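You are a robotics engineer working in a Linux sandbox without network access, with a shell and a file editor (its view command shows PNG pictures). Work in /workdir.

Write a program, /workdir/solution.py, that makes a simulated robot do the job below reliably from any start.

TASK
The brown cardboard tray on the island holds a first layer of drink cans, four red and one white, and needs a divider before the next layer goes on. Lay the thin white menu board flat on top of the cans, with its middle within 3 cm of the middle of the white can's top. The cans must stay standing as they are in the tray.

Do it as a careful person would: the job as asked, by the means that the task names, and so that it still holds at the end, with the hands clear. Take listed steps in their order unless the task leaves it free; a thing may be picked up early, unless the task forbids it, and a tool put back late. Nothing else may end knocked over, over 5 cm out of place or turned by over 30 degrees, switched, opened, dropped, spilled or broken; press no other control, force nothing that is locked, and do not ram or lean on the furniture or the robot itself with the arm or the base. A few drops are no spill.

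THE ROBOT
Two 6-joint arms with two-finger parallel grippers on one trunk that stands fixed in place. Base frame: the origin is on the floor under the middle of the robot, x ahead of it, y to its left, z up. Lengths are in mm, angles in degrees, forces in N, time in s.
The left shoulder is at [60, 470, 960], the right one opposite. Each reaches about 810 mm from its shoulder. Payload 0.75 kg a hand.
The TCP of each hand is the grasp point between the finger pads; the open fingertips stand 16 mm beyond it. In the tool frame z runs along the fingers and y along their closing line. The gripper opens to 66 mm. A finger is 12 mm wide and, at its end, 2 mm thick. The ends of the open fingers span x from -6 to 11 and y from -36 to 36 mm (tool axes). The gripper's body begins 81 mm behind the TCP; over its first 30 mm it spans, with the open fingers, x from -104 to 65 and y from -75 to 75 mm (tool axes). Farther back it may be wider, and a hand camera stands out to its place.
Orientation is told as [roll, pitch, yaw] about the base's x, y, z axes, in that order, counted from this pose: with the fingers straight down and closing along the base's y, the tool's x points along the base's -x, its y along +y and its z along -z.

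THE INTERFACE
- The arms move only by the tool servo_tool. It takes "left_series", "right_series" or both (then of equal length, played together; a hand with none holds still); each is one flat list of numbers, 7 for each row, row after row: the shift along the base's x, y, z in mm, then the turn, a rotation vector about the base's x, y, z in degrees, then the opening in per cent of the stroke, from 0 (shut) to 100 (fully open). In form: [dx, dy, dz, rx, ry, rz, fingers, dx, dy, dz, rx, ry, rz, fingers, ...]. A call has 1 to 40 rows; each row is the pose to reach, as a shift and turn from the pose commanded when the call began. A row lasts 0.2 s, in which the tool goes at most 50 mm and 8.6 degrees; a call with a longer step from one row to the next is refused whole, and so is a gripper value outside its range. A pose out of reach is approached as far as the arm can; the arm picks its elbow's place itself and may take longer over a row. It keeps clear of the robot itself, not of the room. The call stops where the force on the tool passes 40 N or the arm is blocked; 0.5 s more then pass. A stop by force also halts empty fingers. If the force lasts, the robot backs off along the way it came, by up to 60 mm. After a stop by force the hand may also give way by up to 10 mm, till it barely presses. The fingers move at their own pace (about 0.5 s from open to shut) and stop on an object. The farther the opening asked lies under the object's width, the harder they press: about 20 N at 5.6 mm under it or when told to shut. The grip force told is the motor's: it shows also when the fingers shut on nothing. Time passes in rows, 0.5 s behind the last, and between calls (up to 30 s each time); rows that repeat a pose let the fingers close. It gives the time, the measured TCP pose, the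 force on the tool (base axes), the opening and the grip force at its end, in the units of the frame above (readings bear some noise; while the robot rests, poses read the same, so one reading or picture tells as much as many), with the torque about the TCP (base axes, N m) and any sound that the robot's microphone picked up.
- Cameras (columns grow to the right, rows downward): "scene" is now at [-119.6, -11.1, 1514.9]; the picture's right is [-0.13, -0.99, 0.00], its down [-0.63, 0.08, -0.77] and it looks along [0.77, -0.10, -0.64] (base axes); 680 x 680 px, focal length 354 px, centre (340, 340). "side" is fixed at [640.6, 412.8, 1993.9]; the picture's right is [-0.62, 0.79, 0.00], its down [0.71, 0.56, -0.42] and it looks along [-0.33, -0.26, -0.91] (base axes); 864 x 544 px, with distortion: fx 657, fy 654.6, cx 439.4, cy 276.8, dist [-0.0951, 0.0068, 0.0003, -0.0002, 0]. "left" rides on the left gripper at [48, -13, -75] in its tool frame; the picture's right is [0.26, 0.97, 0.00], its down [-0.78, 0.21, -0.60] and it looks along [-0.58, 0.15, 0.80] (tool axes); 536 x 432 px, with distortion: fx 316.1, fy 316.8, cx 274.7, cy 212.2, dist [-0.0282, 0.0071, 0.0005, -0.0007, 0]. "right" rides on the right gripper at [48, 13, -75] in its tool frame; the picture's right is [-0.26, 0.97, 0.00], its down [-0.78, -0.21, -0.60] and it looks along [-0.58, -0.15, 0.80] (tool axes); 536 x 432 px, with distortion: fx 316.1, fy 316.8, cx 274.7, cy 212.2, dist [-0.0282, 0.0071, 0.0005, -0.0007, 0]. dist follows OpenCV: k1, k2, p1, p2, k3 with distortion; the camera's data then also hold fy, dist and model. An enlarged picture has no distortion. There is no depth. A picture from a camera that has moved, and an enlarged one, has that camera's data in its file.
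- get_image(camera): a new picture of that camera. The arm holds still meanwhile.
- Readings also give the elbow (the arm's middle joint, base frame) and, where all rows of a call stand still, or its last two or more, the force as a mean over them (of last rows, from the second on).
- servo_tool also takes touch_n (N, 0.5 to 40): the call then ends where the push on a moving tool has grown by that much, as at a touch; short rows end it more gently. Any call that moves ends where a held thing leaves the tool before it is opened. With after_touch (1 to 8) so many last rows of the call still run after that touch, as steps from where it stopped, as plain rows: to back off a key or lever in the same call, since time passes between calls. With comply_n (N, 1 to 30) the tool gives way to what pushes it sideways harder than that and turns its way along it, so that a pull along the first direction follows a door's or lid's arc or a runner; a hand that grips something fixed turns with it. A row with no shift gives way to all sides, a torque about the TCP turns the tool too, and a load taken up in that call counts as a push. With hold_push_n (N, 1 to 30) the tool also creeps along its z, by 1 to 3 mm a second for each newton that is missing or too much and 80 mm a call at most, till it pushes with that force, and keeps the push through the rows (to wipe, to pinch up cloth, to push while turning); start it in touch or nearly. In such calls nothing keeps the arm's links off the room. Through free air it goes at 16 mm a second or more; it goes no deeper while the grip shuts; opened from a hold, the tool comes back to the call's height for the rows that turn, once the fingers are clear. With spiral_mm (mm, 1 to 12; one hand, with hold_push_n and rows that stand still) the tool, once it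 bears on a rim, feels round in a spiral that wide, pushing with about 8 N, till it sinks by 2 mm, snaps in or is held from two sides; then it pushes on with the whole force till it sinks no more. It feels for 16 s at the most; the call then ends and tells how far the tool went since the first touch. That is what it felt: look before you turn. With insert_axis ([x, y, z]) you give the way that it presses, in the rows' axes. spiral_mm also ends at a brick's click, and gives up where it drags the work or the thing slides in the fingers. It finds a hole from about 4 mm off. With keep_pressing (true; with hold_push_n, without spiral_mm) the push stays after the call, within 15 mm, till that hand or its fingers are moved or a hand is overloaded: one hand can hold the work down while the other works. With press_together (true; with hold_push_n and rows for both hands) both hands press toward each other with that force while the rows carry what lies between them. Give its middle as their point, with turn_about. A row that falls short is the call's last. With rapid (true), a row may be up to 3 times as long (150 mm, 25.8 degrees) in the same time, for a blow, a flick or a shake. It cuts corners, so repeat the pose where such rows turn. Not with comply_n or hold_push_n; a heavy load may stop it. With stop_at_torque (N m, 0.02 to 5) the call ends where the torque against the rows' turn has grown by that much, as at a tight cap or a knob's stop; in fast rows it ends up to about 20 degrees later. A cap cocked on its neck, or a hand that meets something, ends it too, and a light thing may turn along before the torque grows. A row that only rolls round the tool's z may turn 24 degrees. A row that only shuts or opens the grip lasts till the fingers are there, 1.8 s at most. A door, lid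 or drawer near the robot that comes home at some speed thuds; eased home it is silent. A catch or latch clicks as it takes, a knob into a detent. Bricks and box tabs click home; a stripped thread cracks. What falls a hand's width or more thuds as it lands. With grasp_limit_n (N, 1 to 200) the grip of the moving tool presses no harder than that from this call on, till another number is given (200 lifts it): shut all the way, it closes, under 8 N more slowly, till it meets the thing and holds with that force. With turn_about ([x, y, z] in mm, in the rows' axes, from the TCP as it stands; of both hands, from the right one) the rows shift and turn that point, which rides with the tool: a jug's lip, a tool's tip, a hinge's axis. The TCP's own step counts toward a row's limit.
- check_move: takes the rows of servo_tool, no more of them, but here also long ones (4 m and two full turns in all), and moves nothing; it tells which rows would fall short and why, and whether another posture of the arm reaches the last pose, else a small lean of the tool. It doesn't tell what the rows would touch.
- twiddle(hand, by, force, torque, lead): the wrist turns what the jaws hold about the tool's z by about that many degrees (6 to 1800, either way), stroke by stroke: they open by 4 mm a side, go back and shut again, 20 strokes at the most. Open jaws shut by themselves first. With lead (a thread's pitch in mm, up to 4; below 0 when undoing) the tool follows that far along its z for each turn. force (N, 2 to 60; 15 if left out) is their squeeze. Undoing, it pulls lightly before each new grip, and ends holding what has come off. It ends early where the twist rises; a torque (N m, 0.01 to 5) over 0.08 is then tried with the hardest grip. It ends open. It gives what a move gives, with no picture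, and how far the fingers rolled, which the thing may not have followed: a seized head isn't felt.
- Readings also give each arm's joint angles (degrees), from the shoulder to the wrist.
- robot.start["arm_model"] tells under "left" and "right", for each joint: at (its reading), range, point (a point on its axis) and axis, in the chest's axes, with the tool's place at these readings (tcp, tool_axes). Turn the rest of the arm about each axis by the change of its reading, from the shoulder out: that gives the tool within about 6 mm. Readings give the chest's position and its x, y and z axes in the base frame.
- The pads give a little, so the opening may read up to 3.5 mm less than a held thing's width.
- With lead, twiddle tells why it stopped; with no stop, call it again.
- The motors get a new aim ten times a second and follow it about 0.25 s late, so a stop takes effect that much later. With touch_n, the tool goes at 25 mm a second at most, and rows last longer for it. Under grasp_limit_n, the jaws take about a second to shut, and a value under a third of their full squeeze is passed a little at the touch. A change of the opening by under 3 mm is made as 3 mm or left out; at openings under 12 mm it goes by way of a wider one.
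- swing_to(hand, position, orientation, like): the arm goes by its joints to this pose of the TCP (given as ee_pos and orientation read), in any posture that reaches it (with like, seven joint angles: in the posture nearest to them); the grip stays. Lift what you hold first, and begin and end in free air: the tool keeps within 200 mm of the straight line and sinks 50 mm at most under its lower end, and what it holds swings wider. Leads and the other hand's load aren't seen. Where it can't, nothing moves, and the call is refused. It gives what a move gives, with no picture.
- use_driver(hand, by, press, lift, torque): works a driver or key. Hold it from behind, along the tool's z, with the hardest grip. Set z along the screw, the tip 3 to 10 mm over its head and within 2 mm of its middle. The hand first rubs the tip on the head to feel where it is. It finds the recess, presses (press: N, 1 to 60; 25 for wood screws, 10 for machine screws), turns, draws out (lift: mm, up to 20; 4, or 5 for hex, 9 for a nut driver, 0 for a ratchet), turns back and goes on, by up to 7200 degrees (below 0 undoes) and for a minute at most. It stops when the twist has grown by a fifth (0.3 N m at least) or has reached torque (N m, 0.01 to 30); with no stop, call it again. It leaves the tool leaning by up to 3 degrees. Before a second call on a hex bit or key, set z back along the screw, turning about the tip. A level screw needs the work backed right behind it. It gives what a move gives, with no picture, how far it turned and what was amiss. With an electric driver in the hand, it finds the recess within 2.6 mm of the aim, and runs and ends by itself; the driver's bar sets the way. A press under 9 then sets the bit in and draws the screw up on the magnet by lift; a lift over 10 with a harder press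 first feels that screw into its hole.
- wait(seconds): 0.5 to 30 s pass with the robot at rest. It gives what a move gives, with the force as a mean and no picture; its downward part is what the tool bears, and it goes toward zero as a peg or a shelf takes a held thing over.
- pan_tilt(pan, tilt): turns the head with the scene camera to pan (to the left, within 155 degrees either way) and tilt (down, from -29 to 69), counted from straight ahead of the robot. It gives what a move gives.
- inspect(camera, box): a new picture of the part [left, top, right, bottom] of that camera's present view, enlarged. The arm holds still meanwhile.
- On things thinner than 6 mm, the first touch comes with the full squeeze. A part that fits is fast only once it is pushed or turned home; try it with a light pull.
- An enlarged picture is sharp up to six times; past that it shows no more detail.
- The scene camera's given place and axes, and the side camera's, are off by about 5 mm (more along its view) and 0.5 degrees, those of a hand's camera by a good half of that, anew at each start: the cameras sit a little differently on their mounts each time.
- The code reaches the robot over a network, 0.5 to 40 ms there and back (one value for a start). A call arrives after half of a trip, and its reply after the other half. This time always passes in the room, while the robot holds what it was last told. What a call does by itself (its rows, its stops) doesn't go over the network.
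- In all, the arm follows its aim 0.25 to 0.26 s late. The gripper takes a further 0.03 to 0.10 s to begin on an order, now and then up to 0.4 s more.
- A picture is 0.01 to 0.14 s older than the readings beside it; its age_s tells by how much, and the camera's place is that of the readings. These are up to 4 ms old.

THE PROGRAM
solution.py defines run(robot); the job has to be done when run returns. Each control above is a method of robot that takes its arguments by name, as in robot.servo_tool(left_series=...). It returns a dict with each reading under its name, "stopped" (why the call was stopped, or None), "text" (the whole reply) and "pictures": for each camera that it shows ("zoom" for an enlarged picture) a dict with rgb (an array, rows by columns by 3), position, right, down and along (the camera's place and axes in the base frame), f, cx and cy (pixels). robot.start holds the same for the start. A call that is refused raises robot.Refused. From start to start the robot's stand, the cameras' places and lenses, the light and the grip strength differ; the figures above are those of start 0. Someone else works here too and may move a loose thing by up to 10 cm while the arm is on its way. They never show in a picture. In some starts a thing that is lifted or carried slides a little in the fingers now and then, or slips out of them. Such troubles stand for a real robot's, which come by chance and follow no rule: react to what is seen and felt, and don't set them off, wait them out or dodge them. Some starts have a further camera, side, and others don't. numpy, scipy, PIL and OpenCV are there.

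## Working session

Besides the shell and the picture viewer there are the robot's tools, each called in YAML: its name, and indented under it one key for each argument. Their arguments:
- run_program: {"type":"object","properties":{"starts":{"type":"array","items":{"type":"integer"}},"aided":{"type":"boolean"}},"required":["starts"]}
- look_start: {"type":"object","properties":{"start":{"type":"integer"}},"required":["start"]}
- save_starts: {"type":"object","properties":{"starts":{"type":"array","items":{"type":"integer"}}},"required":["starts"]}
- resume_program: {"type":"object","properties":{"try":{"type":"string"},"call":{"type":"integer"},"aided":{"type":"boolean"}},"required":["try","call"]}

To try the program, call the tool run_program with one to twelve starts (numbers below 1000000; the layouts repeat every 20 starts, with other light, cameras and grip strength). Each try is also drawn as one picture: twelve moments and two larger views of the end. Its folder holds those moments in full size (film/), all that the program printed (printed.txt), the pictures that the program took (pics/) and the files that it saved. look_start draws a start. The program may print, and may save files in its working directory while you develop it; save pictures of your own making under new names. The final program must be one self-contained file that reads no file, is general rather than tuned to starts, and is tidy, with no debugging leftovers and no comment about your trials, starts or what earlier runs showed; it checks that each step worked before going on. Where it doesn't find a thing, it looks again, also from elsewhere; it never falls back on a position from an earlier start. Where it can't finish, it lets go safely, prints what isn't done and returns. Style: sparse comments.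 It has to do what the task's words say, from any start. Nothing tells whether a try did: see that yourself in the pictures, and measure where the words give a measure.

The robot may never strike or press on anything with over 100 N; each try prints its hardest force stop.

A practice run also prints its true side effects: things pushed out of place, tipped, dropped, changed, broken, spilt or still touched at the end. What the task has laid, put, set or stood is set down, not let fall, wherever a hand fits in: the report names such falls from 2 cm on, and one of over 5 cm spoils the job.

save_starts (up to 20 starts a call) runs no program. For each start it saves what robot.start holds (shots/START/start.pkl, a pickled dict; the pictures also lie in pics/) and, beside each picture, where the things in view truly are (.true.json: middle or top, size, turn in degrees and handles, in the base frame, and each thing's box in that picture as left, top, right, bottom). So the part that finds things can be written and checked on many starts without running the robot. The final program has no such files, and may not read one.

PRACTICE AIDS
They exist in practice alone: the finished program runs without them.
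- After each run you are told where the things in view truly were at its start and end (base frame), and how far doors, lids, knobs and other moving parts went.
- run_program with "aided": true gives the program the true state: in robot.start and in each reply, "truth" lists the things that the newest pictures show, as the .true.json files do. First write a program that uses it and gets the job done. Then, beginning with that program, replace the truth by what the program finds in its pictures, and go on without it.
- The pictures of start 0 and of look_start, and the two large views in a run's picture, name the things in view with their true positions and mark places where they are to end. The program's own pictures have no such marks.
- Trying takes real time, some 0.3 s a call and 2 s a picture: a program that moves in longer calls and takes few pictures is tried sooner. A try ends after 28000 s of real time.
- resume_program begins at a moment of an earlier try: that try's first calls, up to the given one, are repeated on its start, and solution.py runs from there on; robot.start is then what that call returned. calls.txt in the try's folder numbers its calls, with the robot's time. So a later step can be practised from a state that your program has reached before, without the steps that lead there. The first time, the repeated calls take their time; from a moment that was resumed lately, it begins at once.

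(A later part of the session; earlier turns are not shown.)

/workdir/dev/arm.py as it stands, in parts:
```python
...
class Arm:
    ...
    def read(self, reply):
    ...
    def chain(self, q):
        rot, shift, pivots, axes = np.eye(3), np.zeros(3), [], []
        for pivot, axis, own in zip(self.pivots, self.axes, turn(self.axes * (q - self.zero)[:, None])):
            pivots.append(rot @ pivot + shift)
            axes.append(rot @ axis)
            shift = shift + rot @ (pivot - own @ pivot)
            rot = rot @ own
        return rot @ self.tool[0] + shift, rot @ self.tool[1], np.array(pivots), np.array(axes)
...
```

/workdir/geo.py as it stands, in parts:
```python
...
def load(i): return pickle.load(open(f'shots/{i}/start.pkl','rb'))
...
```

run_program:
  starts: [1,2,3,4,5,6,7,8,9,10]
  aided: true

```text
start 1: the program ran to its end; ended at 54 s after 39 calls; force stops 0; side effects: none; picture: runs/008_start1/film.png
truly, at the start (base frame, mm): magnetic menu board middle [560.0, 180.0, 922.0], turned -90.0 degrees; soda can middle [540.0, -70.0, 985.0], turned -90.0 degrees; fork middle [458.0, 486.0, 1020.0], turned 48.0 degrees; fork middle [466.0, 494.0, 1020.0], turned 47.0 degrees; fork middle [425.0, 449.0, 1015.0], turned 48.0 degrees; fork middle [422.0, 445.0, 1015.0], turned 48.0 degrees; cutlery caddy middle [455.0, 440.0, 994.0], turned -42.0 degrees; spoon middle [489.0, 435.0, 1016.0], turned -132.0 degrees; spoon middle [484.0, 430.0, 1015.0], turned -132.0 degrees; spoon middle [452.0, 395.0, 1020.0], turned -132.0 degrees; spoon middle [444.0, 385.0, 1021.0], turned -132.0 degrees; soda can middle [485.0, -145.0, 985.0], turned -90.0 degrees
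truly, at the end (base frame, mm): magnetic menu board middle [536.0, -68.0, 1048.0], turned -100.0 degrees; soda can middle [540.0, -70.0, 985.0], turned -90.0 degrees; spoon middle [444.0, 385.0, 1021.0], turned -132.0 degrees; spoon middle [452.0, 395.0, 1020.0], turned -132.0 degrees; fork middle [422.0, 445.0, 1015.0], turned 48.0 degrees; fork middle [425.0, 449.0, 1015.0], turned 48.0 degrees; spoon middle [484.0, 430.0, 1015.0], turned -132.0 degrees; spoon middle [489.0, 435.0, 1016.0], turned -132.0 degrees; cutlery caddy middle [455.0, 440.0, 994.0], turned -42.0 degrees; fork middle [458.0, 486.0, 1020.0], turned 48.0 degrees; fork middle [466.0, 494.0, 1020.0], turned 47.0 degrees; soda can middle [485.0, 5.0, 985.0], turned -90.0 degrees; soda can middle [485.0, -145.0, 985.0], turned -90.0 degrees
truly, parts that move: island top near drawer slides from 0 (shut) to 390 (open) mm: 0 at the start, 0 to 0 on the way, 0 at the end

start 2: the program ran to its end; ended at 57 s after 40 calls; force stops 0; side effects: none; picture: runs/008_start2/film.png
truly, at the start (base frame, mm): magnetic menu board middle [510.0, 180.0, 922.0], turned -90.0 degrees; soda can middle [490.0, -70.0, 985.0], turned -90.0 degrees; soda can middle [435.0, -145.0, 985.0], turned -90.0 degrees; soda can middle [435.0, 5.0, 985.0], turned -90.0 degrees; spoon middle [394.0, 385.0, 1021.0], turned -132.0 degrees; spoon middle [403.0, 395.0, 1020.0], turned -132.0 degrees; cardboard tray middle [490.0, -70.0, 955.0], turned -90.0 degrees; spoon middle [434.0, 430.0, 1015.0], turned -132.0 degrees; spoon middle [439.0, 435.0, 1016.0], turned -132.0 degrees; fork middle [372.0, 445.0, 1015.0], turned 48.0 degrees; fork middle [375.0, 448.0, 1015.0], turned 48.0 degrees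; soda can middle [545.0, -145.0, 985.0], turned -90.0 degrees; soda can middle [545.0, 5.0, 985.0], turned -90.0 degrees; cutlery caddy middle [405.0, 440.0, 994.0], turned -42.0 degrees; fork middle [408.0, 486.0, 1020.0], turned 48.0 degrees
truly, at the end (base frame, mm): magnetic menu board middle [486.0, -75.0, 1048.0], turned -100.0 degrees; soda can middle [490.0, -70.0, 985.0], turned -90.0 degrees; spoon middle [394.0, 385.0, 1021.0], turned -132.0 degrees; spoon middle [403.0, 395.0, 1020.0], turned -132.0 degrees; fork middle [372.0, 445.0, 1015.0], turned 48.0 degrees; fork middle [375.0, 448.0, 1015.0], turned 48.0 degrees; spoon middle [434.0, 430.0, 1015.0], turned -132.0 degrees; spoon middle [439.0, 435.0, 1016.0], turned -132.0 degrees; cutlery caddy middle [405.0, 440.0, 994.0], turned -42.0 degrees; fork middle [408.0, 486.0, 1020.0], turned 48.0 degrees; soda can middle [435.0, 5.0, 985.0], turned -90.0 degrees; soda can middle [435.0, -145.0, 985.0], turned -90.0 degrees; soda can middle [545.0, 5.0, 985.0], turned -90.0 degrees

start 3: the program ran to its end; ended at 57 s after 39 calls; force stops 0; side effects: none; picture: runs/008_start3/film.png
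truly, at the start (base frame, mm): magnetic menu board middle [460.0, 130.0, 922.0], turned -90.0 degrees; soda can middle [440.0, -120.0, 985.0], turned -90.0 degrees; soda can middle [385.0, -45.0, 985.0], turned -90.0 degrees; soda can middle [385.0, -195.0, 985.0], turned -90.0 degrees; spoon middle [344.0, 335.0, 1021.0], turned -132.0 degrees; spoon middle [352.0, 345.0, 1020.0], turned -132.0 degrees; cardboard tray middle [440.0, -120.0, 955.0], turned -90.0 degrees; spoon middle [384.0, 380.0, 1015.0], turned -132.0 degrees; soda can middle [495.0, -45.0, 985.0], turned -90.0 degrees; soda can middle [495.0, -195.0, 985.0], turned -90.0 degrees; spoon middle [389.0, 385.0, 1016.0], turned -132.0 degrees; fork middle [322.0, 395.0, 1015.0], turned 48.0 degrees; fork middle [325.0, 399.0, 1015.0], turned 48.0 degrees; cutlery caddy middle [355.0, 390.0, 994.0], turned -42.0 degrees; fork middle [358.0, 436.0, 1020.0], turned 48.0 degrees
truly, at the end (base frame, mm): magnetic menu board middle [445.0, -112.0, 1048.0], turned -100.0 degrees; soda can middle [440.0, -120.0, 985.0], turned -90.0 degrees; spoon middle [344.0, 335.0, 1021.0], turned -132.0 degrees; spoon middle [352.0, 345.0, 1020.0], turned -132.0 degrees; fork middle [322.0, 395.0, 1015.0], turned 48.0 degrees; spoon middle [384.0, 380.0, 1015.0], turned -132.0 degrees; fork middle [325.0, 399.0, 1015.0], turned 48.0 degrees; spoon middle [389.0, 385.0, 1016.0], turned -132.0 degrees; fork middle [358.0, 436.0, 1020.0], turned 48.0 degrees; cutlery caddy middle [355.0, 390.0, 994.0], turned -42.0 degrees; fork middle [366.0, 444.0, 1020.0], turned 47.0 degrees; soda can middle [385.0, -195.0, 985.0], turned -90.0 degrees; soda can middle [385.0, -45.0, 985.0], turned -90.0 degrees; soda can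 middle [495.0, -195.0, 985.0], turned -90.0 degrees; soda can middle [495.0, -45.0, 985.0], turned -90.0 degrees

start 4: the program ran to its end; ended at 59 s after 39 calls; force stops 0; side effects: none; picture: runs/008_start4/film.png
truly, at the start (base frame, mm): magnetic menu board middle [560.0, 80.0, 922.0], turned -90.0 degrees; soda can middle [540.0, -170.0, 985.0], turned -90.0 degrees; spoon middle [444.0, 285.0, 1021.0], turned -132.0 degrees; spoon middle [452.0, 295.0, 1020.0], turned -132.0 degrees; soda can middle [485.0, -95.0, 985.0], turned -90.0 degrees; soda can middle [485.0, -245.0, 985.0], turned -90.0 degrees; fork middle [422.0, 345.0, 1015.0], turned 48.0 degrees; fork middle [425.0, 349.0, 1015.0], turned 48.0 degrees; spoon middle [484.0, 330.0, 1015.0], turned -132.0 degrees; spoon middle [489.0, 335.0, 1016.0], turned -132.0 degrees; cutlery caddy middle [455.0, 340.0, 994.0], turned -42.0 degrees; cardboard tray middle [540.0, -170.0, 955.0], turned -90.0 degrees; fork middle [458.0, 386.0, 1020.0], turned 48.0 degrees; fork middle [466.0, 394.0, 1020.0], turned 47.0 degrees; soda can middle [595.0, -95.0, 985.0], turned -90.0 degrees; soda can middle [595.0, -245.0, 985.0], turned -90.0 degrees
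truly, at the end (base frame, mm): magnetic menu board middle [541.0, -161.0, 1048.0], turned -98.0 degrees; soda can middle [540.0, -170.0, 985.0], turned -90.0 degrees; spoon middle [444.0, 285.0, 1021.0], turned -132.0 degrees; spoon middle [452.0, 295.0, 1020.0], turned -132.0 degrees; fork middle [422.0, 345.0, 1015.0], turned 48.0 degrees; fork middle [425.0, 349.0, 1015.0], turned 48.0 degrees; spoon middle [484.0, 330.0, 1015.0], turned -132.0 degrees; spoon middle [489.0, 335.0, 1016.0], turned -132.0 degrees; fork middle [458.0, 386.0, 1020.0], turned 48.0 degrees; cutlery caddy middle [455.0, 340.0, 994.0], turned -42.0 degrees; fork middle [466.0, 394.0, 1020.0], turned 47.0 degrees; soda can middle [485.0, -245.0, 985.0], turned -90.0 degrees; soda can middle [595.0, -245.0, 985.0], turned -90.0 degrees

start 5: the program ran to its end; ended at 58 s after 40 calls; force stops 0; side effects: none; picture: runs/008_start5/film.png
truly, at the start (base frame, mm): magnetic menu board middle [560.0, 180.0, 922.0], turned -90.0 degrees; soda can middle [540.0, -70.0, 985.0], turned -90.0 degrees; spoon middle [444.0, 385.0, 1021.0], turned -132.0 degrees; soda can middle [485.0, -145.0, 985.0], turned -90.0 degrees; soda can middle [485.0, 5.0, 985.0], turned -90.0 degrees; spoon middle [452.0, 395.0, 1020.0], turned -132.0 degrees; fork middle [422.0, 445.0, 1015.0], turned 48.0 degrees; spoon middle [484.0, 430.0, 1015.0], turned -132.0 degrees; fork middle [425.0, 449.0, 1015.0], turned 48.0 degrees; spoon middle [489.0, 435.0, 1016.0], turned -132.0 degrees; cardboard tray middle [540.0, -70.0, 955.0], turned -90.0 degrees; cutlery caddy middle [455.0, 440.0, 994.0], turned -42.0 degrees; soda can middle [595.0, -145.0, 985.0], turned -90.0 degrees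; soda can middle [595.0, 5.0, 985.0], turned -90.0 degrees; fork middle [458.0, 486.0, 1020.0], turned 48.0 degrees; fork middle [466.0, 494.0, 1020.0], turned 47.0 degrees
truly, at the end (base frame, mm): magnetic menu board middle [534.0, -84.0, 1048.0], turned -103.0 degrees; soda can middle [540.0, -70.0, 985.0], turned -90.0 degrees; spoon middle [444.0, 385.0, 1021.0], turned -132.0 degrees; spoon middle [452.0, 395.0, 1020.0], turned -132.0 degrees; fork middle [422.0, 445.0, 1015.0], turned 48.0 degrees; fork middle [425.0, 449.0, 1015.0], turned 48.0 degrees; spoon middle [484.0, 430.0, 1015.0], turned -132.0 degrees; spoon middle [489.0, 435.0, 1016.0], turned -132.0 degrees; cutlery caddy middle [455.0, 440.0, 994.0], turned -42.0 degrees; fork middle [458.0, 486.0, 1020.0], turned 48.0 degrees; fork middle [466.0, 494.0, 1020.0], turned 47.0 degrees; soda can middle [485.0, 5.0, 985.0], turned -90.0 degrees; soda can middle [485.0, -145.0, 985.0], turned -90.0 degrees
truly, parts that move: island top near drawer slides from 0 (shut) to 390 (open) mm: 0 at the start, 0 to 0 on the way, 0 at the end

start 6: the program ran to its end; ended at 53 s after 39 calls; force stops 0; side effects: none; picture: runs/008_start6/film.png
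truly, at the start (base frame, mm): magnetic menu board middle [510.0, 180.0, 922.0], turned -90.0 degrees; soda can middle [490.0, -70.0, 985.0], turned -90.0 degrees; spoon middle [394.0, 385.0, 1021.0], turned -132.0 degrees; spoon middle [402.0, 395.0, 1020.0], turned -132.0 degrees; soda can middle [435.0, 5.0, 985.0], turned -90.0 degrees; spoon middle [434.0, 430.0, 1015.0], turned -132.0 degrees; spoon middle [439.0, 435.0, 1016.0], turned -132.0 degrees; fork middle [372.0, 445.0, 1015.0], turned 48.0 degrees; fork middle [375.0, 449.0, 1015.0], turned 48.0 degrees; cutlery caddy middle [405.0, 440.0, 994.0], turned -42.0 degrees; soda can middle [545.0, 5.0, 985.0], turned -90.0 degrees; fork middle [408.0, 486.0, 1020.0], turned 48.0 degrees; fork middle [416.0, 494.0, 1020.0], turned 47.0 degrees; cardboard tray middle [490.0, -70.0, 955.0], turned -90.0 degrees; soda can middle [435.0, -145.0, 985.0], turned -90.0 degrees; soda can middle [545.0, -145.0, 985.0], turned -90.0 degrees
truly, at the end (base frame, mm): magnetic menu board middle [489.0, -66.0, 1048.0], turned -100.0 degrees; soda can middle [490.0, -70.0, 985.0], turned -90.0 degrees; spoon middle [394.0, 385.0, 1021.0], turned -132.0 degrees; spoon middle [402.0, 395.0, 1020.0], turned -132.0 degrees; fork middle [372.0, 445.0, 1015.0], turned 48.0 degrees; fork middle [375.0, 449.0, 1015.0], turned 48.0 degrees; spoon middle [434.0, 430.0, 1015.0], turned -132.0 degrees; spoon middle [439.0, 435.0, 1016.0], turned -132.0 degrees; cutlery caddy middle [405.0, 440.0, 994.0], turned -42.0 degrees; fork middle [408.0, 486.0, 1020.0], turned 48.0 degrees; fork middle [416.0, 494.0, 1020.0], turned 47.0 degrees; soda can middle [435.0, 5.0, 985.0], turned -90.0 degrees; soda can middle [435.0,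 -145.0, 985.0], turned -90.0 degrees; soda can middle [545.0, 5.0, 985.0], turned -90.0 degrees
truly, parts that move: island top near drawer slides from 0 (shut) to 390 (open) mm: 0 at the start, 0 to 0 on the way, 0 at the end

start 7: the program ran to its end; ended at 58 s after 40 calls; force stops 0; side effects: none; picture: runs/008_start7/film.png
truly, at the start (base frame, mm): magnetic menu board middle [460.0, 130.0, 922.0], turned -90.0 degrees; soda can middle [440.0, -120.0, 985.0], turned -90.0 degrees; soda can middle [385.0, -45.0, 985.0], turned -90.0 degrees; soda can middle [385.0, -195.0, 985.0], turned -90.0 degrees; spoon middle [344.0, 335.0, 1021.0], turned -132.0 degrees; cardboard tray middle [440.0, -120.0, 955.0], turned -90.0 degrees; soda can middle [495.0, -45.0, 985.0], turned -90.0 degrees; soda can middle [495.0, -195.0, 985.0], turned -90.0 degrees; spoon middle [384.0, 380.0, 1015.0], turned -132.0 degrees; spoon middle [389.0, 385.0, 1016.0], turned -132.0 degrees; fork middle [322.0, 395.0, 1015.0], turned 48.0 degrees; cutlery caddy middle [355.0, 390.0, 994.0], turned -42.0 degrees; fork middle [358.0, 436.0, 1020.0], turned 48.0 degrees
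truly, at the end (base frame, mm): magnetic menu board middle [441.0, -120.0, 1048.0], turned -101.0 degrees; soda can middle [440.0, -120.0, 985.0], turned -90.0 degrees; spoon middle [344.0, 335.0, 1021.0], turned -132.0 degrees; fork middle [322.0, 395.0, 1015.0], turned 48.0 degrees; spoon middle [389.0, 385.0, 1016.0], turned -132.0 degrees; cutlery caddy middle [355.0, 390.0, 994.0], turned -42.0 degrees; fork middle [358.0, 436.0, 1020.0], turned 48.0 degrees; soda can middle [385.0, -195.0, 985.0], turned -90.0 degrees; soda can middle [385.0, -45.0, 985.0], turned -90.0 degrees; soda can middle [495.0, -195.0, 985.0], turned -90.0 degrees; soda can middle [495.0, -45.0, 985.0], turned -90.0 degrees

start 8: the program ran to its end; ended at 55 s after 39 calls; force stops 0; side effects: none; picture: runs/008_start8/film.png
truly, at the start (base frame, mm): magnetic menu board middle [560.0, 80.0, 922.0], turned -90.0 degrees; soda can middle [540.0, -170.0, 985.0], turned -90.0 degrees; fork middle [425.0, 348.0, 1015.0], turned 48.0 degrees; fork middle [422.0, 345.0, 1015.0], turned 48.0 degrees; fork middle [458.0, 386.0, 1020.0], turned 48.0 degrees; fork middle [466.0, 394.0, 1020.0], turned 47.0 degrees; spoon middle [453.0, 294.0, 1020.0], turned -132.0 degrees; spoon middle [489.0, 335.0, 1016.0], turned -132.0 degrees; spoon middle [444.0, 285.0, 1021.0], turned -132.0 degrees; spoon middle [484.0, 330.0, 1015.0], turned -132.0 degrees; cutlery caddy middle [455.0, 340.0, 994.0], turned -42.0 degrees; soda can middle [485.0, -95.0, 985.0], turned -90.0 degrees; soda can middle [485.0, -245.0, 985.0], turned -90.0 degrees; cardboard tray middle [540.0, -170.0, 955.0], turned -90.0 degrees; soda can middle [595.0, -95.0, 985.0], turned -90.0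 degrees; soda can middle [595.0, -245.0, 985.0], turned -90.0 degrees
truly, at the end (base frame, mm): magnetic menu board middle [541.0, -170.0, 1048.0], turned -100.0 degrees; soda can middle [540.0, -170.0, 985.0], turned -90.0 degrees; spoon middle [444.0, 285.0, 1021.0], turned -132.0 degrees; spoon middle [453.0, 294.0, 1020.0], turned -132.0 degrees; fork middle [422.0, 345.0, 1015.0], turned 48.0 degrees; fork middle [425.0, 348.0, 1015.0], turned 48.0 degrees; spoon middle [484.0, 330.0, 1015.0], turned -132.0 degrees; spoon middle [489.0, 335.0, 1016.0], turned -132.0 degrees; fork middle [458.0, 386.0, 1020.0], turned 48.0 degrees; cutlery caddy middle [455.0, 340.0, 994.0], turned -42.0 degrees; fork middle [466.0, 394.0, 1020.0], turned 47.0 degrees; soda can middle [485.0, -245.0, 985.0], turned -90.0 degrees; soda can middle [595.0, -245.0, 985.0], turned -90.0 degrees

start 9: the program ran to its end; ended at 54 s after 40 calls; force stops 0; side effects: none; picture: runs/008_start9/film.png
truly, at the start (base frame, mm): magnetic menu board middle [560.0, 180.0, 922.0], turned -90.0 degrees; soda can middle [540.0, -70.0, 985.0], turned -90.0 degrees; spoon middle [444.0, 385.0, 1021.0], turned -132.0 degrees; spoon middle [452.0, 395.0, 1020.0], turned -132.0 degrees; soda can middle [485.0, 5.0, 985.0], turned -90.0 degrees; fork middle [422.0, 445.0, 1015.0], turned 48.0 degrees; spoon middle [484.0, 430.0, 1015.0], turned -132.0 degrees; fork middle [425.0, 449.0, 1015.0], turned 48.0 degrees; spoon middle [489.0, 435.0, 1016.0], turned -132.0 degrees; cutlery caddy middle [455.0, 440.0, 994.0], turned -42.0 degrees; fork middle [458.0, 486.0, 1020.0], turned 48.0 degrees; fork middle [466.0, 494.0, 1020.0], turned 47.0 degrees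; soda can middle [595.0, 5.0, 985.0], turned -90.0 degrees; cardboard tray middle [540.0, -70.0, 955.0], turned -90.0 degrees; soda can middle [485.0, -145.0, 985.0], turned -90.0 degrees
truly, at the end (base frame, mm): magnetic menu board middle [535.0, -70.0, 1048.0], turned -99.0 degrees; soda can middle [540.0, -70.0, 985.0], turned -90.0 degrees; spoon middle [444.0, 385.0, 1021.0], turned -132.0 degrees; spoon middle [452.0, 395.0, 1020.0], turned -132.0 degrees; fork middle [422.0, 445.0, 1015.0], turned 48.0 degrees; fork middle [425.0, 449.0, 1015.0], turned 48.0 degrees; spoon middle [484.0, 430.0, 1015.0], turned -132.0 degrees; spoon middle [489.0, 435.0, 1016.0], turned -132.0 degrees; cutlery caddy middle [455.0, 440.0, 994.0], turned -42.0 degrees; fork middle [458.0, 486.0, 1020.0], turned 48.0 degrees; fork middle [466.0, 494.0, 1020.0], turned 47.0 degrees; soda can middle [485.0, 5.0, 985.0], turned -90.0 degrees; soda can middle [485.0, -145.0, 985.0], turned -90.0 degrees
truly, parts that move: island top near drawer slides from 0 (shut) to 390 (open) mm: 0 at the start, 0 to 0 on the way, 0 at the end

start 10: the program ran to its end; ended at 56 s after 39 calls; force stops 0; side effects: none; picture: runs/008_start10/film.png
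truly, at the start (base frame, mm): magnetic menu board middle [510.0, 180.0, 922.0], turned -90.0 degrees; soda can middle [490.0, -70.0, 985.0], turned -90.0 degrees; soda can middle [435.0, -145.0, 985.0], turned -90.0 degrees; spoon middle [394.0, 385.0, 1021.0], turned -132.0 degrees; soda can middle [435.0, 5.0, 985.0], turned -90.0 degrees; spoon middle [402.0, 395.0, 1020.0], turned -132.0 degrees; spoon middle [434.0, 430.0, 1015.0], turned -132.0 degrees; spoon middle [439.0, 435.0, 1016.0], turned -132.0 degrees; fork middle [372.0, 445.0, 1015.0], turned 48.0 degrees; cardboard tray middle [490.0, -70.0, 955.0], turned -90.0 degrees; fork middle [375.0, 449.0, 1015.0], turned 48.0 degrees; soda can middle [545.0, -145.0, 985.0], turned -90.0 degrees; cutlery caddy middle [405.0, 440.0, 994.0], turned -42.0 degrees; soda can middle [545.0, 5.0, 985.0], turned -90.0 degrees; fork middle [408.0, 486.0, 1020.0], turned 48.0 degrees; fork middle [416.0, 494.0, 1020.0], turned 47.0 degrees
truly, at the end (base frame, mm): magnetic menu board middle [489.0, -59.0, 1048.0], turned -97.0 degrees; soda can middle [490.0, -70.0, 985.0], turned -90.0 degrees; spoon middle [394.0, 385.0, 1021.0], turned -132.0 degrees; spoon middle [402.0, 395.0, 1020.0], turned -132.0 degrees; fork middle [372.0, 445.0, 1015.0], turned 48.0 degrees; fork middle [375.0, 449.0, 1015.0], turned 48.0 degrees; spoon middle [434.0, 430.0, 1015.0], turned -132.0 degrees; spoon middle [439.0, 435.0, 1016.0], turned -132.0 degrees; cutlery caddy middle [405.0, 440.0, 994.0], turned -42.0 degrees; fork middle [408.0, 486.0, 1020.0], turned 48.0 degrees; fork middle [416.0, 494.0, 1020.0], turned 47.0 degrees; soda can middle [435.0, 5.0, 985.0], turned -90.0 degrees; soda can middle [435.0, -145.0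, 985.0], turned -90.0 degrees; soda can middle [545.0, 5.0, 985.0], turned -90.0 degrees
```

```bash
cd /workdir; for d in runs/008_*; do echo $d $(grep -E "LOOK|MOVED|Error" $d/log.txt | sed 's/LOOK//; s/\.0//g' | tr '\n' ';'); grep -E "stopped|left" $d/log.txt | cut -c1-220; done
```

```text
runs/008_start1 first [560, 180, 922] -90 0; hover [560, 180, 922] -90 0; dragged [423, 179, 922] -90 0; pre [423, 179, 922] -90 0; shut [423, 179, 924] -90 1; lifted [442, 182, 1095] -90 0; over [539, -69, 1081] -100 1; down [536, -68, 1050] -100 1; open [536, -68, 1048] -100 0; back [536, -68, 1048] -100 0; end [536, -68, 1048] -100 0;
runs/008_start10 first [510, 180, 922] -90 0; hover [510, 180, 922] -90 0; dragged [377, 183, 922] -90 0; pre [377, 183, 922] -90 0; shut [377, 183, 931] -90 2; lifted [398, 191, 1100] -89 2; over [493, -61, 1091] -97 1; down [489, -60, 1057] -97 1; open [489, -59, 1048] -97 0; back [489, -59, 1048] -97 0; end [489, -59, 1048] -97 0;
runs/008_start2 first [510, 180, 922] -90 0; hover [510, 180, 922] -90 0; dragged [373, 180, 922] -91 0; pre [373, 180, 922] -91 0; shut [373, 179, 926] -91 3; lifted [392, 175, 1092] -91 2; over [485, -77, 1077] -100 2; down [486, -75, 1048] -100 0; open [486, -75, 1048] -100 0; back [486, -75, 1048] -100 0; end [486, -75, 1048] -100 0;
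runs/008_start3 first [460, 130, 922] -90 0; hover [460, 130, 922] -90 0; dragged [325, 134, 922] -90 0; pre [325, 134, 922] -90 0; shut [325, 134, 929] -90 3; lifted [346, 138, 1088] -89 3; over [446, -116, 1074] -100 4; down [445, -111, 1052] -100 2; open [445, -112, 1048] -100 0; back [445, -112, 1048] -100 0; end [445, -112, 1048] -100 0;
runs/008_start4 first [560, 80, 922] -90 0; hover [560, 80, 922] -90 0; dragged [425, 77, 922] -91 0; pre [425, 77, 922] -91 0; shut [425, 77, 922] -91 0; lifted [448, 78, 1099] -90 1; over [541, -163, 1095] -98 2; down [541, -161, 1057] -98 2; open [541, -161, 1048] -98 0; back [541, -161, 1048] -98 0; end [541, -161, 1048] -98 0;
runs/008_start5 first [560, 180, 922] -90 0; hover [560, 180, 922] -90 0; dragged [423, 179, 922] -91 0; pre [423, 179, 922] -91 0; shut [423, 179, 928] -91 5; lifted [440, 169, 1085] -92 4; over [536, -87, 1075] -103 5; down [534, -84, 1052] -103 2; open [534, -84, 1048] -103 0; back [534, -84, 1048] -103 0; end [534, -84, 1048] -103 0;
runs/008_start6 first [510, 180, 922] -90 0; hover [510, 180, 922] -90 0; dragged [373, 182, 922] -90 0; pre [373, 182, 922] -90 0; shut [373, 182, 925] -91 2; lifted [392, 181, 1090] -90 5; over [491, -69, 1081] -101 4; down [489, -66, 1053] -100 3; open [489, -66, 1048] -100 0; back [489, -66, 1048] -100 0; end [489, -66, 1048] -100 0;
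runs/008_start7 first [460, 130, 922] -90 0; hover [460, 130, 922] -90 0; dragged [322, 131, 922] -90 0; pre [322, 131, 922] -90 0; shut [323, 131, 922] -90 0; lifted [338, 125, 1081] -91 4; over [440, -126, 1067] -102 4; down [441, -120, 1048] -101 0; open [441, -120, 1048] -101 0; back [441, -120, 1048] -101 0; end [441, -120, 1048] -101 0;
runs/008_start8 first [560, 80, 922] -90 0; hover [560, 80, 922] -90 0; dragged [424, 80, 922] -90 0; pre [424, 80, 922] -90 0; shut [424, 80, 922] -90 0; lifted [445, 75, 1090] -90 1; over [541, -171, 1081] -100 2; down [541, -170, 1048] -100 0; open [541, -170, 1048] -100 0; back [541, -170, 1048] -100 0; end [541, -170, 1048] -100 0;
runs/008_start9 first [560, 180, 922] -90 0; hover [560, 180, 922] -90 0; dragged [422, 178, 922] -91 0; pre [422, 178, 922] -91 0; shut [422, 177, 926] -91 2; lifted [440, 182, 1114] -89 4; over [535, -71, 1100] -99 6; down [533, -70, 1070] -99 6; open [535, -70, 1048] -99 0; back [535, -70, 1048] -99 0; end [535, -70, 1048] -99 0;
```

```bash
cd /workdir; cat > dev/data.py <<'E'
import pickle,glob,numpy as np
def views(pat='runs/00[78]_start*'):
    for d in sorted(glob.glob('/workdir/'+pat)):
        for f in sorted(glob.glob(d+'/v*.pkl')):
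            tag,p,T,q,pos,rot,w=pickle.load(open(f,'rb'))
            yield d.split('/')[-1],tag,p,T,q,pos,rot,w
E
python3 - <<'E'
import sys;sys.path.insert(0,'dev')
from data import *
from PIL import Image
ims=[]
for r,tag,p,*_ in views():
    if tag in('over',) and r[-1] in '1589' or tag=='end' and r[-1] in '34':
        ims.append(Image.fromarray(p['rgb']).crop((200,60,680,480)))
W=Image.new('RGB',(480*3,420*2))
for i,m in enumerate(ims[:6]): W.paste(m,(480*(i%3),420*(i//3)))
W.save('pics/a.png')
E
```

```text
(no output)
```

View /workdir/pics/a.png

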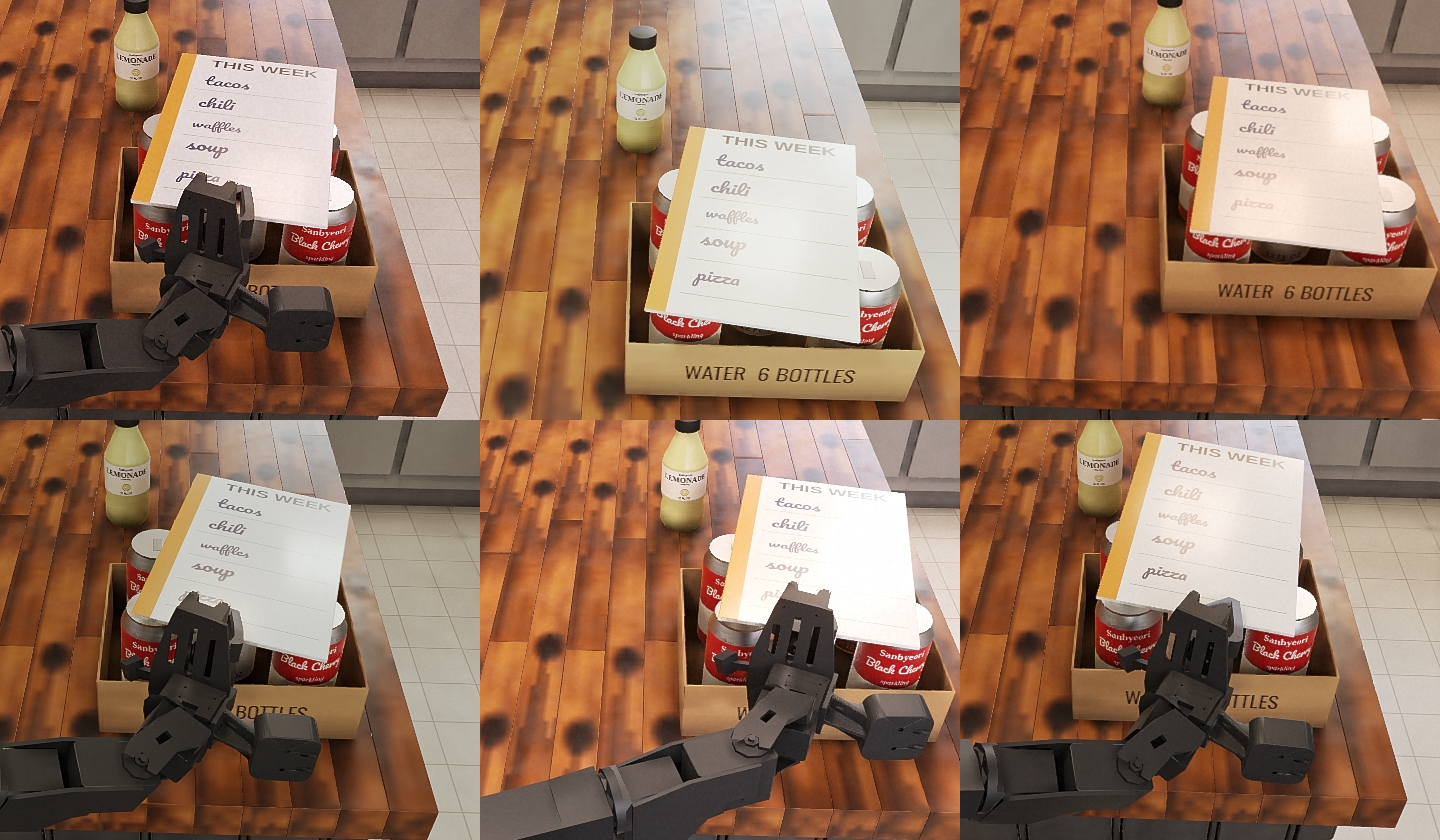

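```bash
cd /workdir; cat > dev/head.py <<'E'
"""Slide the menu board over the island's edge, take it by its faces and lay it on the cans."""
import itertools
from collections import namedtuple

import cv2
import numpy as np
from scipy.optimize import least_squares
from scipy.spatial.transform import Rotation

BOARD = np.array([135.0, 85.0, 2.0])  # half sizes; the yellow stripe runs along +y
STRIPE = 17.0
CAN_RADIUS, LID_RADIUS, CAN_TOP, TRAY_TOP = 33.0, 27.0, 126.0, 70.0
UP = np.array([0.0, 0.0, 1.0])

Pose = namedtuple("Pose", "pos rot")


class Trouble(Exception):
    pass


def turn(vector):
    return Rotation.from_rotvec(vector, degrees=True).as_matrix()


def turn_between(a, b):
    return Rotation.from_matrix(b @ a.T).as_rotvec(degrees=True)


def heading(yaw):
    yaw = np.radians(yaw)
    return np.stack([np.cos(yaw), np.sin(yaw), 0 * yaw], axis=-1)


def bearing(vector):
    return np.degrees(np.arctan2(vector[1], vector[0]))


def tilt(pose):
    return np.degrees(np.arccos(np.clip(pose.rot[2, 2], -1, 1)))


def apart(a, b):
    return np.linalg.norm(np.subtract(a, b)[..., :2], axis=-1)


def compose(a, b):
    return Pose(a.pos + a.rot @ b.pos, a.rot @ b.rot)


def invert(a):
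    return Pose(-a.rot.T @ a.pos, a.rot.T)


def place(pose, points):
    return np.asarray(points) @ pose.rot.T + pose.pos


def shifted(pose, shift):
    return Pose(pose.pos + shift, pose.rot)


def tool_axes(roll, pitch, yaw):
    return Rotation.from_euler("xyz", [roll, pitch, yaw], degrees=True).as_matrix() @ np.diag([-1.0, 1.0, -1.0])


E
cat > dev/board.py <<'E'
class View:
    def __init__(self, picture):
        self.rgb = np.ascontiguousarray(picture["rgb"][..., :3])
        self.origin = np.array(picture["position"], float)
        self.axes = np.array([picture[name] for name in ("right", "down", "along")], float)
        self.f, self.centre = picture["f"], np.array([picture["cx"], picture["cy"]]) - 0.5
        self.smooth = cv2.GaussianBlur(self.rgb.astype(np.float32), (0, 0), 0.9)
        self.hue, self.saturation, self.value = cv2.split(cv2.cvtColor(self.smooth / 255, cv2.COLOR_RGB2HSV))

    def project(self, points):
        local = (np.asarray(points) - self.origin) @ self.axes.T
        return self.centre + self.f * local[..., :2] / np.maximum(local[..., 2:], 1)

    def on_level(self, pixels, z):
        rays = (np.asarray(pixels) - self.centre) / self.f @ self.axes[:2] + self.axes[2]
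        return self.origin + rays * (z - self.origin[2]) / np.minimum(rays[..., 2:], -1e-3)

    def scale(self, point):
        return self.f / max((point - self.origin) @ self.axes[2], 100)


def sample(image, pixels):
    grid = pixels.reshape(-1, pixels.shape[-2], 2).astype(np.float32)
    values = cv2.remap(image, grid, None, cv2.INTER_LINEAR, borderMode=cv2.BORDER_REPLICATE)
    return values.reshape(pixels.shape[:-1] + image.shape[2:])


def disc(size):
    return cv2.getStructuringElement(cv2.MORPH_ELLIPSE, (int(size) | 1, int(size) | 1))


def outlines(mask, least):
    found = cv2.findContours(mask.astype(np.uint8), cv2.RETR_EXTERNAL, cv2.CHAIN_APPROX_NONE)[0]
    return sorted((c[:, 0] for c in found if cv2.contourArea(c) > least), key=cv2.contourArea, reverse=True)


def nudged(pose, change):
    return Pose(pose.pos + change[:3], turn(change[3:]) @ pose.rot)


class BoardFinder:
    """Fits the board's four sides and its stripe to the edges in a picture."""

    def __init__(self, view):
        self.view = view
        blank = cv2.morphologyEx(view.rgb, cv2.MORPH_CLOSE, disc(0.007 * view.f))
        self.colour = cv2.GaussianBlur(blank.astype(np.float32), (0, 0), 0.9)
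        self.white = self.colour.min(axis=2)

    def lines(self, pose):
        x, y, z = BOARD
        eye = (self.view.origin - pose.pos) @ pose.rot
        far, near, right, left = np.where([eye[0] > x, eye[0] < -x, eye[1] < -y, eye[1] > y], -z, z)
        inner = y - STRIPE
        ends = np.array([[[x, -y, far], [x, inner, far]], [[-x, inner, near], [-x, -y, near]],
                         [[-x, -y, right], [x, -y, right]], [[x, inner, z], [-x, inner, z]],
                         [[x, y, left], [-x, y, left]]])
        return ends[:, :1] + np.linspace(0.03, 0.97, 36)[:, None] * (ends[:, 1:] - ends[:, :1])

    def steps(self, pose, reach):
        """Edge strength across each model line: [line, point, offset]."""
        model = self.lines(pose)
        pixels = self.view.project(place(pose, model))
        along = pixels[:, -1] - pixels[:, 0]
        along /= np.linalg.norm(along, axis=1, keepdims=True)
        outward = np.c_[-along[:, 1], along[:, 0]]
        offsets = np.arange(-reach - 1, reach + 1.01, 0.5)
        grid = pixels[:, :, None] + offsets[:, None] * outward[:, None, None]
        colour = np.mean([sample(self.colour, grid + k * along[:, None, None]) for k in (-1.5, 0, 1.5)], axis=0)
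        drop = colour[:, :, :-4] - colour[:, :, 4:]
        strength = np.diff(colour.min(axis=3), 0)
        strength = strength[:, :, :-4] - strength[:, :, 4:]
        strength[3] = drop[3, ..., 2] - drop[3, ..., 0]
        strength[4] = np.maximum(drop[4, ..., 1], drop[4, ..., 0] - drop[4, ..., 2])
        return model, pixels, outward, offsets[2:-2], strength

    def refine(self, seed, reaches):
        pose = seed
        for reach in reaches:
            model, pixels, outward, offsets, strength = self.steps(pose, reach)
            crest = (strength >= np.roll(strength, 1, 2)) & (strength > np.roll(strength, -1, 2))
            crest[..., [0, -1]] = False
            votes = np.where(crest, np.clip(strength, 0, None), 0)
            votes = votes / (votes + 8)
            wide = np.maximum(votes, 0.8 * np.maximum(np.roll(votes, 1, 2), np.roll(votes, -1, 2)))
            ends = np.array(list(itertools.product(range(len(offsets)), repeat=2)))
            tracks = np.rint(ends[:, :1] + np.linspace(0, 1, 36) * (ends[:, 1:] - ends[:, :1])).astype(int)
            best = tracks[wide[:, np.arange(36), tracks].sum(axis=2).argmax(axis=1)]
            close = np.abs(np.arange(len(offsets)) - best[..., None]) <= 2
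            pick = np.clip((votes * close).argmax(axis=2), 1, len(offsets) - 2)[..., None]
            weight = np.take_along_axis(votes * close, pick, 2)[..., 0]
            before, top, after = (np.take_along_axis(strength, pick + k, 2)[..., 0] for k in (-1, 0, 1))
            found = offsets[pick[..., 0]] + np.clip(0.25 * (after - before) / np.maximum(2 * top - before - after, 1e-3), -0.3, 0.3)
            start = pose

            def misfit(change):
                moved = self.view.project(place(nudged(start, change), model)) - pixels
                return (moved * outward[:, None]).sum(axis=2) - found

            def cost(change):
                return np.r_[(misfit(change) * weight).ravel(), change[:3] / 40, change[3:] / 12]

            change = least_squares(cost, np.zeros(6), loss="soft_l1" if reach > 4 else "cauchy", f_scale=0.6, max_nfev=25).x
            pose = nudged(start, change)
        support = ((np.abs(misfit(change)) < 1) & (weight > 0.35)).mean(axis=1)
        return pose, support

    def seeds(self):
        x, y, z = BOARD
        face = np.array([[x, y - STRIPE, z], [x, -y, z], [-x, -y, z], [-x, y - STRIPE, z]])
        view, seen = self.view, []
        pale = self.white > 0.75 * self.colour.max(axis=2)
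        for level in np.percentile(self.white, 99) * np.array([0.95, 0.88, 0.8, 0.7, 0.55]):
            mask = cv2.morphologyEx((pale & (self.white > level)).astype(np.uint8), cv2.MORPH_OPEN, disc(0.015 * view.f))
            for outline in outlines(mask, 0.008 * view.f ** 2)[:4]:
                quad = cv2.convexHull(outline)[:, 0].astype(float)
                while len(quad) > 4:
                    a, b = np.roll(quad, 1, 0) - quad, np.roll(quad, -1, 0) - quad
                    quad = np.delete(quad, np.abs(a[:, 0] * b[:, 1] - a[:, 1] * b[:, 0]).argmin(), 0)
                if len(quad) < 4 or any(np.abs(np.sort(quad, 0) - np.sort(other, 0)).max() < 5 for other in seen):
                    continue
                seen.append(quad)
                for corners in (np.roll(quad, k, 0) for k in range(4)):
                    flat = view.on_level(corners, view.origin[2] - 500)
                    rough = Pose(flat.mean(axis=0), turn(UP * bearing(flat[0] + flat[1] - flat[2] - flat[3])))
                    fit = least_squares(lambda c: (view.project(place(nudged(rough, c), face)) - corners).ravel(), np.zeros(6), max_nfev=25)
                    pose = nudged(rough, fit.x)
                    if np.abs(fit.fun).max() < 15 and tilt(pose) < 75 and self.stripe(pose) > 0.1:
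                        yield pose

    def stripe(self, pose):
        x, y, z = BOARD
        points = np.stack(np.meshgrid(np.linspace(-x, x, 30), np.linspace(y - STRIPE + 3, y - 3, 4), [z]), -1)[:, :, 0]
        red, green, blue = np.moveaxis(sample(self.colour, self.view.project(place(pose, points))), -1, 0)
        return np.mean((green - blue > 0.1 * red) & (green > 0.62 * red) & (red > 0.6 * np.percentile(self.white, 99)))

    def judge(self, seed):
        pose, support = self.refine(seed, (16, 8, 4, 2))
        self.log.append((pose, support, self.stripe(pose)))
        sound = support[:4].min() >= 0.2 and support.mean() >= 0.5 and self.stripe(pose) > 0.5
        return support.mean() if sound else 0, pose

    def find(self, guesses=()):
        best, found = 0, None
        self.log = []
        for seed in itertools.chain(guesses, self.seeds()):
            score, pose = self.judge(seed)
            if score > best:
                best, found = score, pose
            if best > 0.75:
                break
        return found


E
cat > dev/tb.py <<'E'
import sys,time;sys.path.insert(0,'/workdir/dev')
from data import *
exec(open('/workdir/dev/head.py').read()+open('/workdir/dev/board.py').read())
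np.set_printoptions(precision=1,suppress=True,linewidth=160)
ref={};E={}
for r,tag,p,T,q,pos,rot,w in views():
    v=View(p);t0=time.time();F=BoardFinder(v);b=F.find()
    t=[t for t in T if 'menu' in t['name']][0]
    if b is None: print(r,tag,'NONE',[(np.round(l[1],2).tolist(),round(l[2],2)) for l in F.log]);continue
    e=b.pos-t['centre']
    if tag=='first': ref[r]=e;print(r,'first err',e,'tilt %.1f'%tilt(b))
    d=e-ref[r];ey=bearing(b.rot[:,0])-t['yaw']-90;et=tilt(b)-t['tilt']
    sup=[l[1] for l in F.log if l[0] is b][0]
    E.setdefault(tag,[]).append(np.r_[d,ey,et,time.time()-t0,sup*10])
    if np.abs(d).max()>6 or abs(et)>1.6: print(r,tag,d,'%.1f %.1f'%(ey,et),sup*10)
for k,v in E.items(): print(k,len(v),np.mean(v,0),np.std(v,0)[:5])
E
python3 dev/tb.py
```

```text
007_start0 first err [ 1.9 -1.9 -3.1] tilt 0.3
007_start0 hover NONE []
007_start0 dragged NONE [([0.92, 1.0, 0.19, 0.0, 1.0], np.float64(0.0)), ([0.92, 1.0, 0.19, 0.0, 1.0], np.float64(0.0))]
007_start0 lifted [19.5  1.3 -4.8] 1.7 2.6 [10.   5.6  2.8 10.  10. ]
008_start1 first err [ 4.5 -7.7 -4.5] tilt 0.6
008_start1 hover NONE [([0.14, 0.11, 0.0, 0.03, 0.08], np.float64(0.27))]
008_start1 dragged NONE [([1.0, 0.03, 0.53, 0.72, 0.89], np.float64(0.68)), ([1.0, 0.22, 0.36, 0.0, 1.0], np.float64(0.0)), ([1.0, 0.22, 0.19, 0.81, 0.86], np.float64(0.76))]
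008_start1 down NONE [([0.14, 1.0, 0.56, 0.11, 0.14], np.float64(0.1)), ([1.0, 0.53, 0.19, 0.0, 1.0], np.float64(0.0)), ([1.0, 0.22, 0.33, 0.0, 1.0], np.float64(0.0))]
008_start10 first err [-10.1   7.3   1.4] tilt 0.2
008_start10 hover NONE [([0.0, 0.0, 0.0, 1.0, 1.0], np.float64(0.0)), ([1.0, 0.22, 0.03, 0.42, 1.0], np.float64(0.01)), ([0.97, 1.0, 1.0, 0.53, 0.39], np.float64(0.46)), ([0.97, 1.0, 1.0, 0.53, 0.39], np.float64(0.46)), ([0.97, 1.0, 1.0, 0.53, 0.39], np.float64(0.46)), ([0.89, 0.56, 0.61, 0.08, 0.33], np.float64(0.43)), ([0.36, 0.81, 0.22, 0.33, 0.78], np.float64(0.41)), ([0.5, 0.83, 0.33, 0.31, 0.28], np.float64(0.32))]
008_start10 dragged NONE [([1.0, 0.94, 1.0, 0.03, 0.22], np.float64(0.11)), ([0.92, 0.5, 0.61, 0.08, 0.5], np.float64(0.38)), ([0.42, 0.69, 0.92, 0.28, 0.31], np.float64(0.32)), ([0.47, 0.33, 0.75, 0.31, 0.25], np.float64(0.33))]
008_start10 over NONE [([0.0, 1.0, 0.06, 0.06, 0.33], np.float64(0.08))]
008_start2 first err [ 7.8 -7.3  1.8] tilt 0.1
008_start2 hover [ 342.2 -303.7 -222.2] 145.9 78.0 [4.4 9.4 3.6 3.9 5.3]
008_start3 first err [-5.3  7.4  1.7] tilt 0.6
008_start3 hover NONE [([1.0, 0.14, 0.06, 0.0, 1.0], np.float64(0.0)), ([1.0, 0.08, 0.0, 0.0, 1.0], np.float64(0.01)), ([0.0, 1.0, 0.28, 0.0, 1.0], np.float64(0.03)), ([1.0, 1.0, 1.0, 0.0, 0.36], np.float64(0.02)), ([1.0, 0.94, 0.36, 0.0, 1.0], np.float64(0.03)), ([1.0, 1.0, 1.0, 0.0, 0.36], np.float64(0.02)), ([1.0, 0.94, 0.36, 0.0, 1.0], np.float64(0.03)), ([0.03, 0.53, 0.19, 0.03, 0.78], np.float64(0.5)), ([0.64, 0.47, 0.25, 0.42, 0.67], np.float64(0.18))]
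008_start3 dragged NONE [([1.0, 1.0, 1.0, 0.06, 0.19], np.float64(0.12)), ([1.0, 1.0, 0.14, 1.0, 0.06], np.float64(0.32)), ([1.0, 0.0, 0.03, 0.0, 1.0], np.float64(0.0)), ([1.0, 1.0, 0.14, 1.0, 0.06], np.float64(0.32))]
008_start4 first err [-1.3  1.5  6.8] tilt 0.4
008_start4 hover NONE [([0.06, 0.03, 0.17, 0.0, 0.92], np.float64(0.09)), ([1.0, 0.14, 0.92, 0.17, 0.11], np.float64(0.31)), ([0.08, 1.0, 0.11, 0.0, 1.0], np.float64(0.13))]
008_start4 dragged NONE [([1.0, 0.14, 0.11, 0.0, 1.0], np.float64(0.0)), ([0.03, 1.0, 0.14, 0.08, 1.0], np.float64(0.0))]
008_start5 first err [-3.1  6.6  5.5] tilt 0.2
008_start5 hover NONE [([1.0, 0.22, 0.14, 0.0, 1.0], np.float64(0.0)), ([1.0, 1.0, 1.0, 0.0, 0.47], np.float64(0.01))]
008_start5 lifted NONE [([1.0, 0.08, 0.28, 1.0, 1.0], np.float64(0.99)), ([0.08, 1.0, 0.19, 0.0, 0.28], np.float64(0.08)), ([1.0, 0.08, 0.28, 1.0, 1.0], np.float64(0.99)), ([1.0, 0.25, 0.17, 0.0, 1.0], np.float64(0.0)), ([0.0, 0.97, 0.0, 0.11, 0.11], np.float64(0.2)), ([1.0, 0.06, 0.25, 0.03, 0.17], np.float64(0.18)), ([1.0, 0.08, 0.31, 1.0, 1.0], np.float64(0.99)), ([1.0, 0.17, 0.22, 0.14, 0.19], np.float64(0.31))]
008_start6 first err [-2.9 -4.9 -1.9] tilt 0.4
008_start6 hover NONE [([1.0, 0.33, 0.11, 0.0, 1.0], np.float64(0.0)), ([0.03, 0.58, 0.0, 0.11, 0.19], np.float64(0.21)), ([1.0, 1.0, 1.0, 0.0, 0.39], np.float64(0.03)), ([1.0, 1.0, 1.0, 0.0, 0.39], np.float64(0.03)), ([0.44, 0.14, 0.94, 0.0, 1.0], np.float64(0.99)), ([0.17, 0.47, 1.0, 0.0, 0.94], np.float64(0.92)), ([0.33, 0.64, 0.53, 0.25, 0.75], np.float64(0.18))]
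008_start6 dragged NONE [([1.0, 1.0, 0.06, 0.11, 0.17], np.float64(0.17)), ([1.0, 0.11, 0.11, 0.25, 0.08], np.float64(0.3)), ([1.0, 0.03, 0.36, 1.0, 0.78], np.float64(0.84)), ([0.06, 1.0, 1.0, 0.36, 0.17], np.float64(0.21)), ([0.94, 0.14, 0.08, 0.83, 0.03], np.float64(0.35)), ([1.0, 0.06, 0.36, 1.0, 0.78], np.float64(0.84)), ([0.06, 1.0, 1.0, 0.0, 1.0], np.float64(0.0)), ([0.89, 0.42, 0.56, 0.06, 0.36], np.float64(0.32)), ([0.39, 0.5, 0.83, 0.25, 0.72], np.float64(0.32)), ([1.0, 0.08, 0.11, 0.11, 0.11], np.float64(0.33)), ([1.0, 0.06, 0.33, 1.0, 0.78], np.float64(0.84)), ([0.0, 1.0, 1.0, 0.31, 0.19], np.float64(0.21)), ([0.89, 0.47, 0.53, 0.08, 0.36], np.float64(0.32)), ([0.33, 0.56, 0.94, 0.31, 0.56], np.float64(0.31)), ([0.5, 0.86, 0.36, 0.11, 0.5], np.float64(0.22))]
008_start7 first err [ 0.8 -2.1  0.9] tilt 0.3
008_start7 hover NONE [([1.0, 0.25, 0.03, 0.0, 1.0], np.float64(0.0)), ([1.0, 1.0, 1.0, 0.0, 0.36], np.float64(0.03)), ([1.0, 1.0, 1.0, 0.0, 0.36], np.float64(0.03)), ([0.0, 1.0, 1.0, 0.11, 0.11], np.float64(0.02)), ([0.33, 0.72, 0.5, 0.31, 0.78], np.float64(0.28)), ([1.0, 1.0, 1.0, 0.0, 0.39], np.float64(0.03))]
008_start7 dragged NONE [([1.0, 1.0, 1.0, 0.03, 0.31], np.float64(0.14)), ([1.0, 1.0, 1.0, 0.03, 0.31], np.float64(0.14)), ([1.0, 1.0, 1.0, 0.03, 0.31], np.float64(0.14))]
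008_start8 first err [-2.8  3.1 -1.1] tilt 0.5
008_start8 hover NONE [([1.0, 0.17, 0.28, 0.64, 0.22], np.float64(0.0)), ([0.94, 0.22, 0.61, 0.03, 0.19], np.float64(0.27))]
008_start8 dragged NONE [([0.97, 0.33, 0.61, 0.08, 0.14], np.float64(0.3))]
008_start8 lifted NONE [([0.08, 1.0, 0.11, 0.14, 0.17], np.float64(0.28)), ([1.0, 0.11, 0.42, 1.0, 1.0], np.float64(1.0)), ([1.0, 0.08, 0.17, 0.11, 0.17], np.float64(0.22)), ([1.0, 0.11, 0.44, 1.0, 1.0], np.float64(1.0)), ([1.0, 0.08, 0.39, 1.0, 1.0], np.float64(1.0)), ([0.92, 0.25, 0.61, 0.03, 0.17], np.float64(0.26)), ([0.06, 1.0, 0.19, 0.08, 0.22], np.float64(0.25)), ([1.0, 0.11, 0.42, 1.0, 1.0], np.float64(1.0))]
008_start9 first err [16.7 -6.1  5.5] tilt 0.6
008_start9 hover NONE [([1.0, 0.28, 0.06, 0.0, 1.0], np.float64(0.0)), ([0.28, 1.0, 0.06, 0.06, 0.17], np.float64(0.35))]
008_start9 dragged NONE [([0.0, 0.0, 0.0, 0.06, 0.22], np.float64(0.3))]
008_start9 over NONE []
first 11 [ 0.   0.   0.  -0.   0.4  0.1 10.  10.  10.  10.  10. ] [0.  0.  0.  0.3 0.2]
pre 11 [-0.7  0.1 -0.2  0.   0.4  0.1 10.   9.6 10.  10.  10. ] [0.5 0.8 0.9 0.5 0.2]
shut 11 [-1.   0.2 -0.   0.1  0.2  0.1 10.   6.  10.  10.  10. ] [0.6 0.9 0.9 0.4 0.4]
lifted 9 [ 0.7  0.2 -0.5 -0.   0.5  0.2 10.   5.5  9.2  9.5  9.6] [6.8 1.3 1.9 0.8 0.9]
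over 9 [-0.8 -0.3 -0.3 -0.2 -0.1  0.1 10.   4.8  7.8  9.9  9.7] [2.1 0.7 2.1 0.4 0.3]
down 10 [-1.8 -0.3  0.6 -0.1  0.3  0.1 10.   5.7  6.3 10.   9.8] [2.4 0.7 1.5 0.4 0.4]
open 11 [-1.8 -0.3  0.7 -0.   0.4  0.2 10.   5.9  6.  10.   9.7] [2.2 0.7 1.6 0.5 0.2]
back 11 [-1.9 -0.3  0.8 -0.   0.3  0.1 10.   8.1  6.  10.   9.7] [2.3 0.7 1.6 0.5 0.2]
end 11 [-1.9 -0.3  0.7 -0.   0.3  0.2 10.   9.1  6.  10.   9.7] [2.3 0.7 1.7 0.5 0.2]
hover 1 [ 342.2 -303.7 -222.2  145.9   78.     0.6    4.4    9.4    3.6    3.9    5.3] [0. 0. 0. 0. 0.]
dragged 2 [-1.4  0.6 -0.1  0.   0.2  0.2 10.   8.8 10.   7.2  8.8] [0.  0.7 0.3 0.3 0.1]
```

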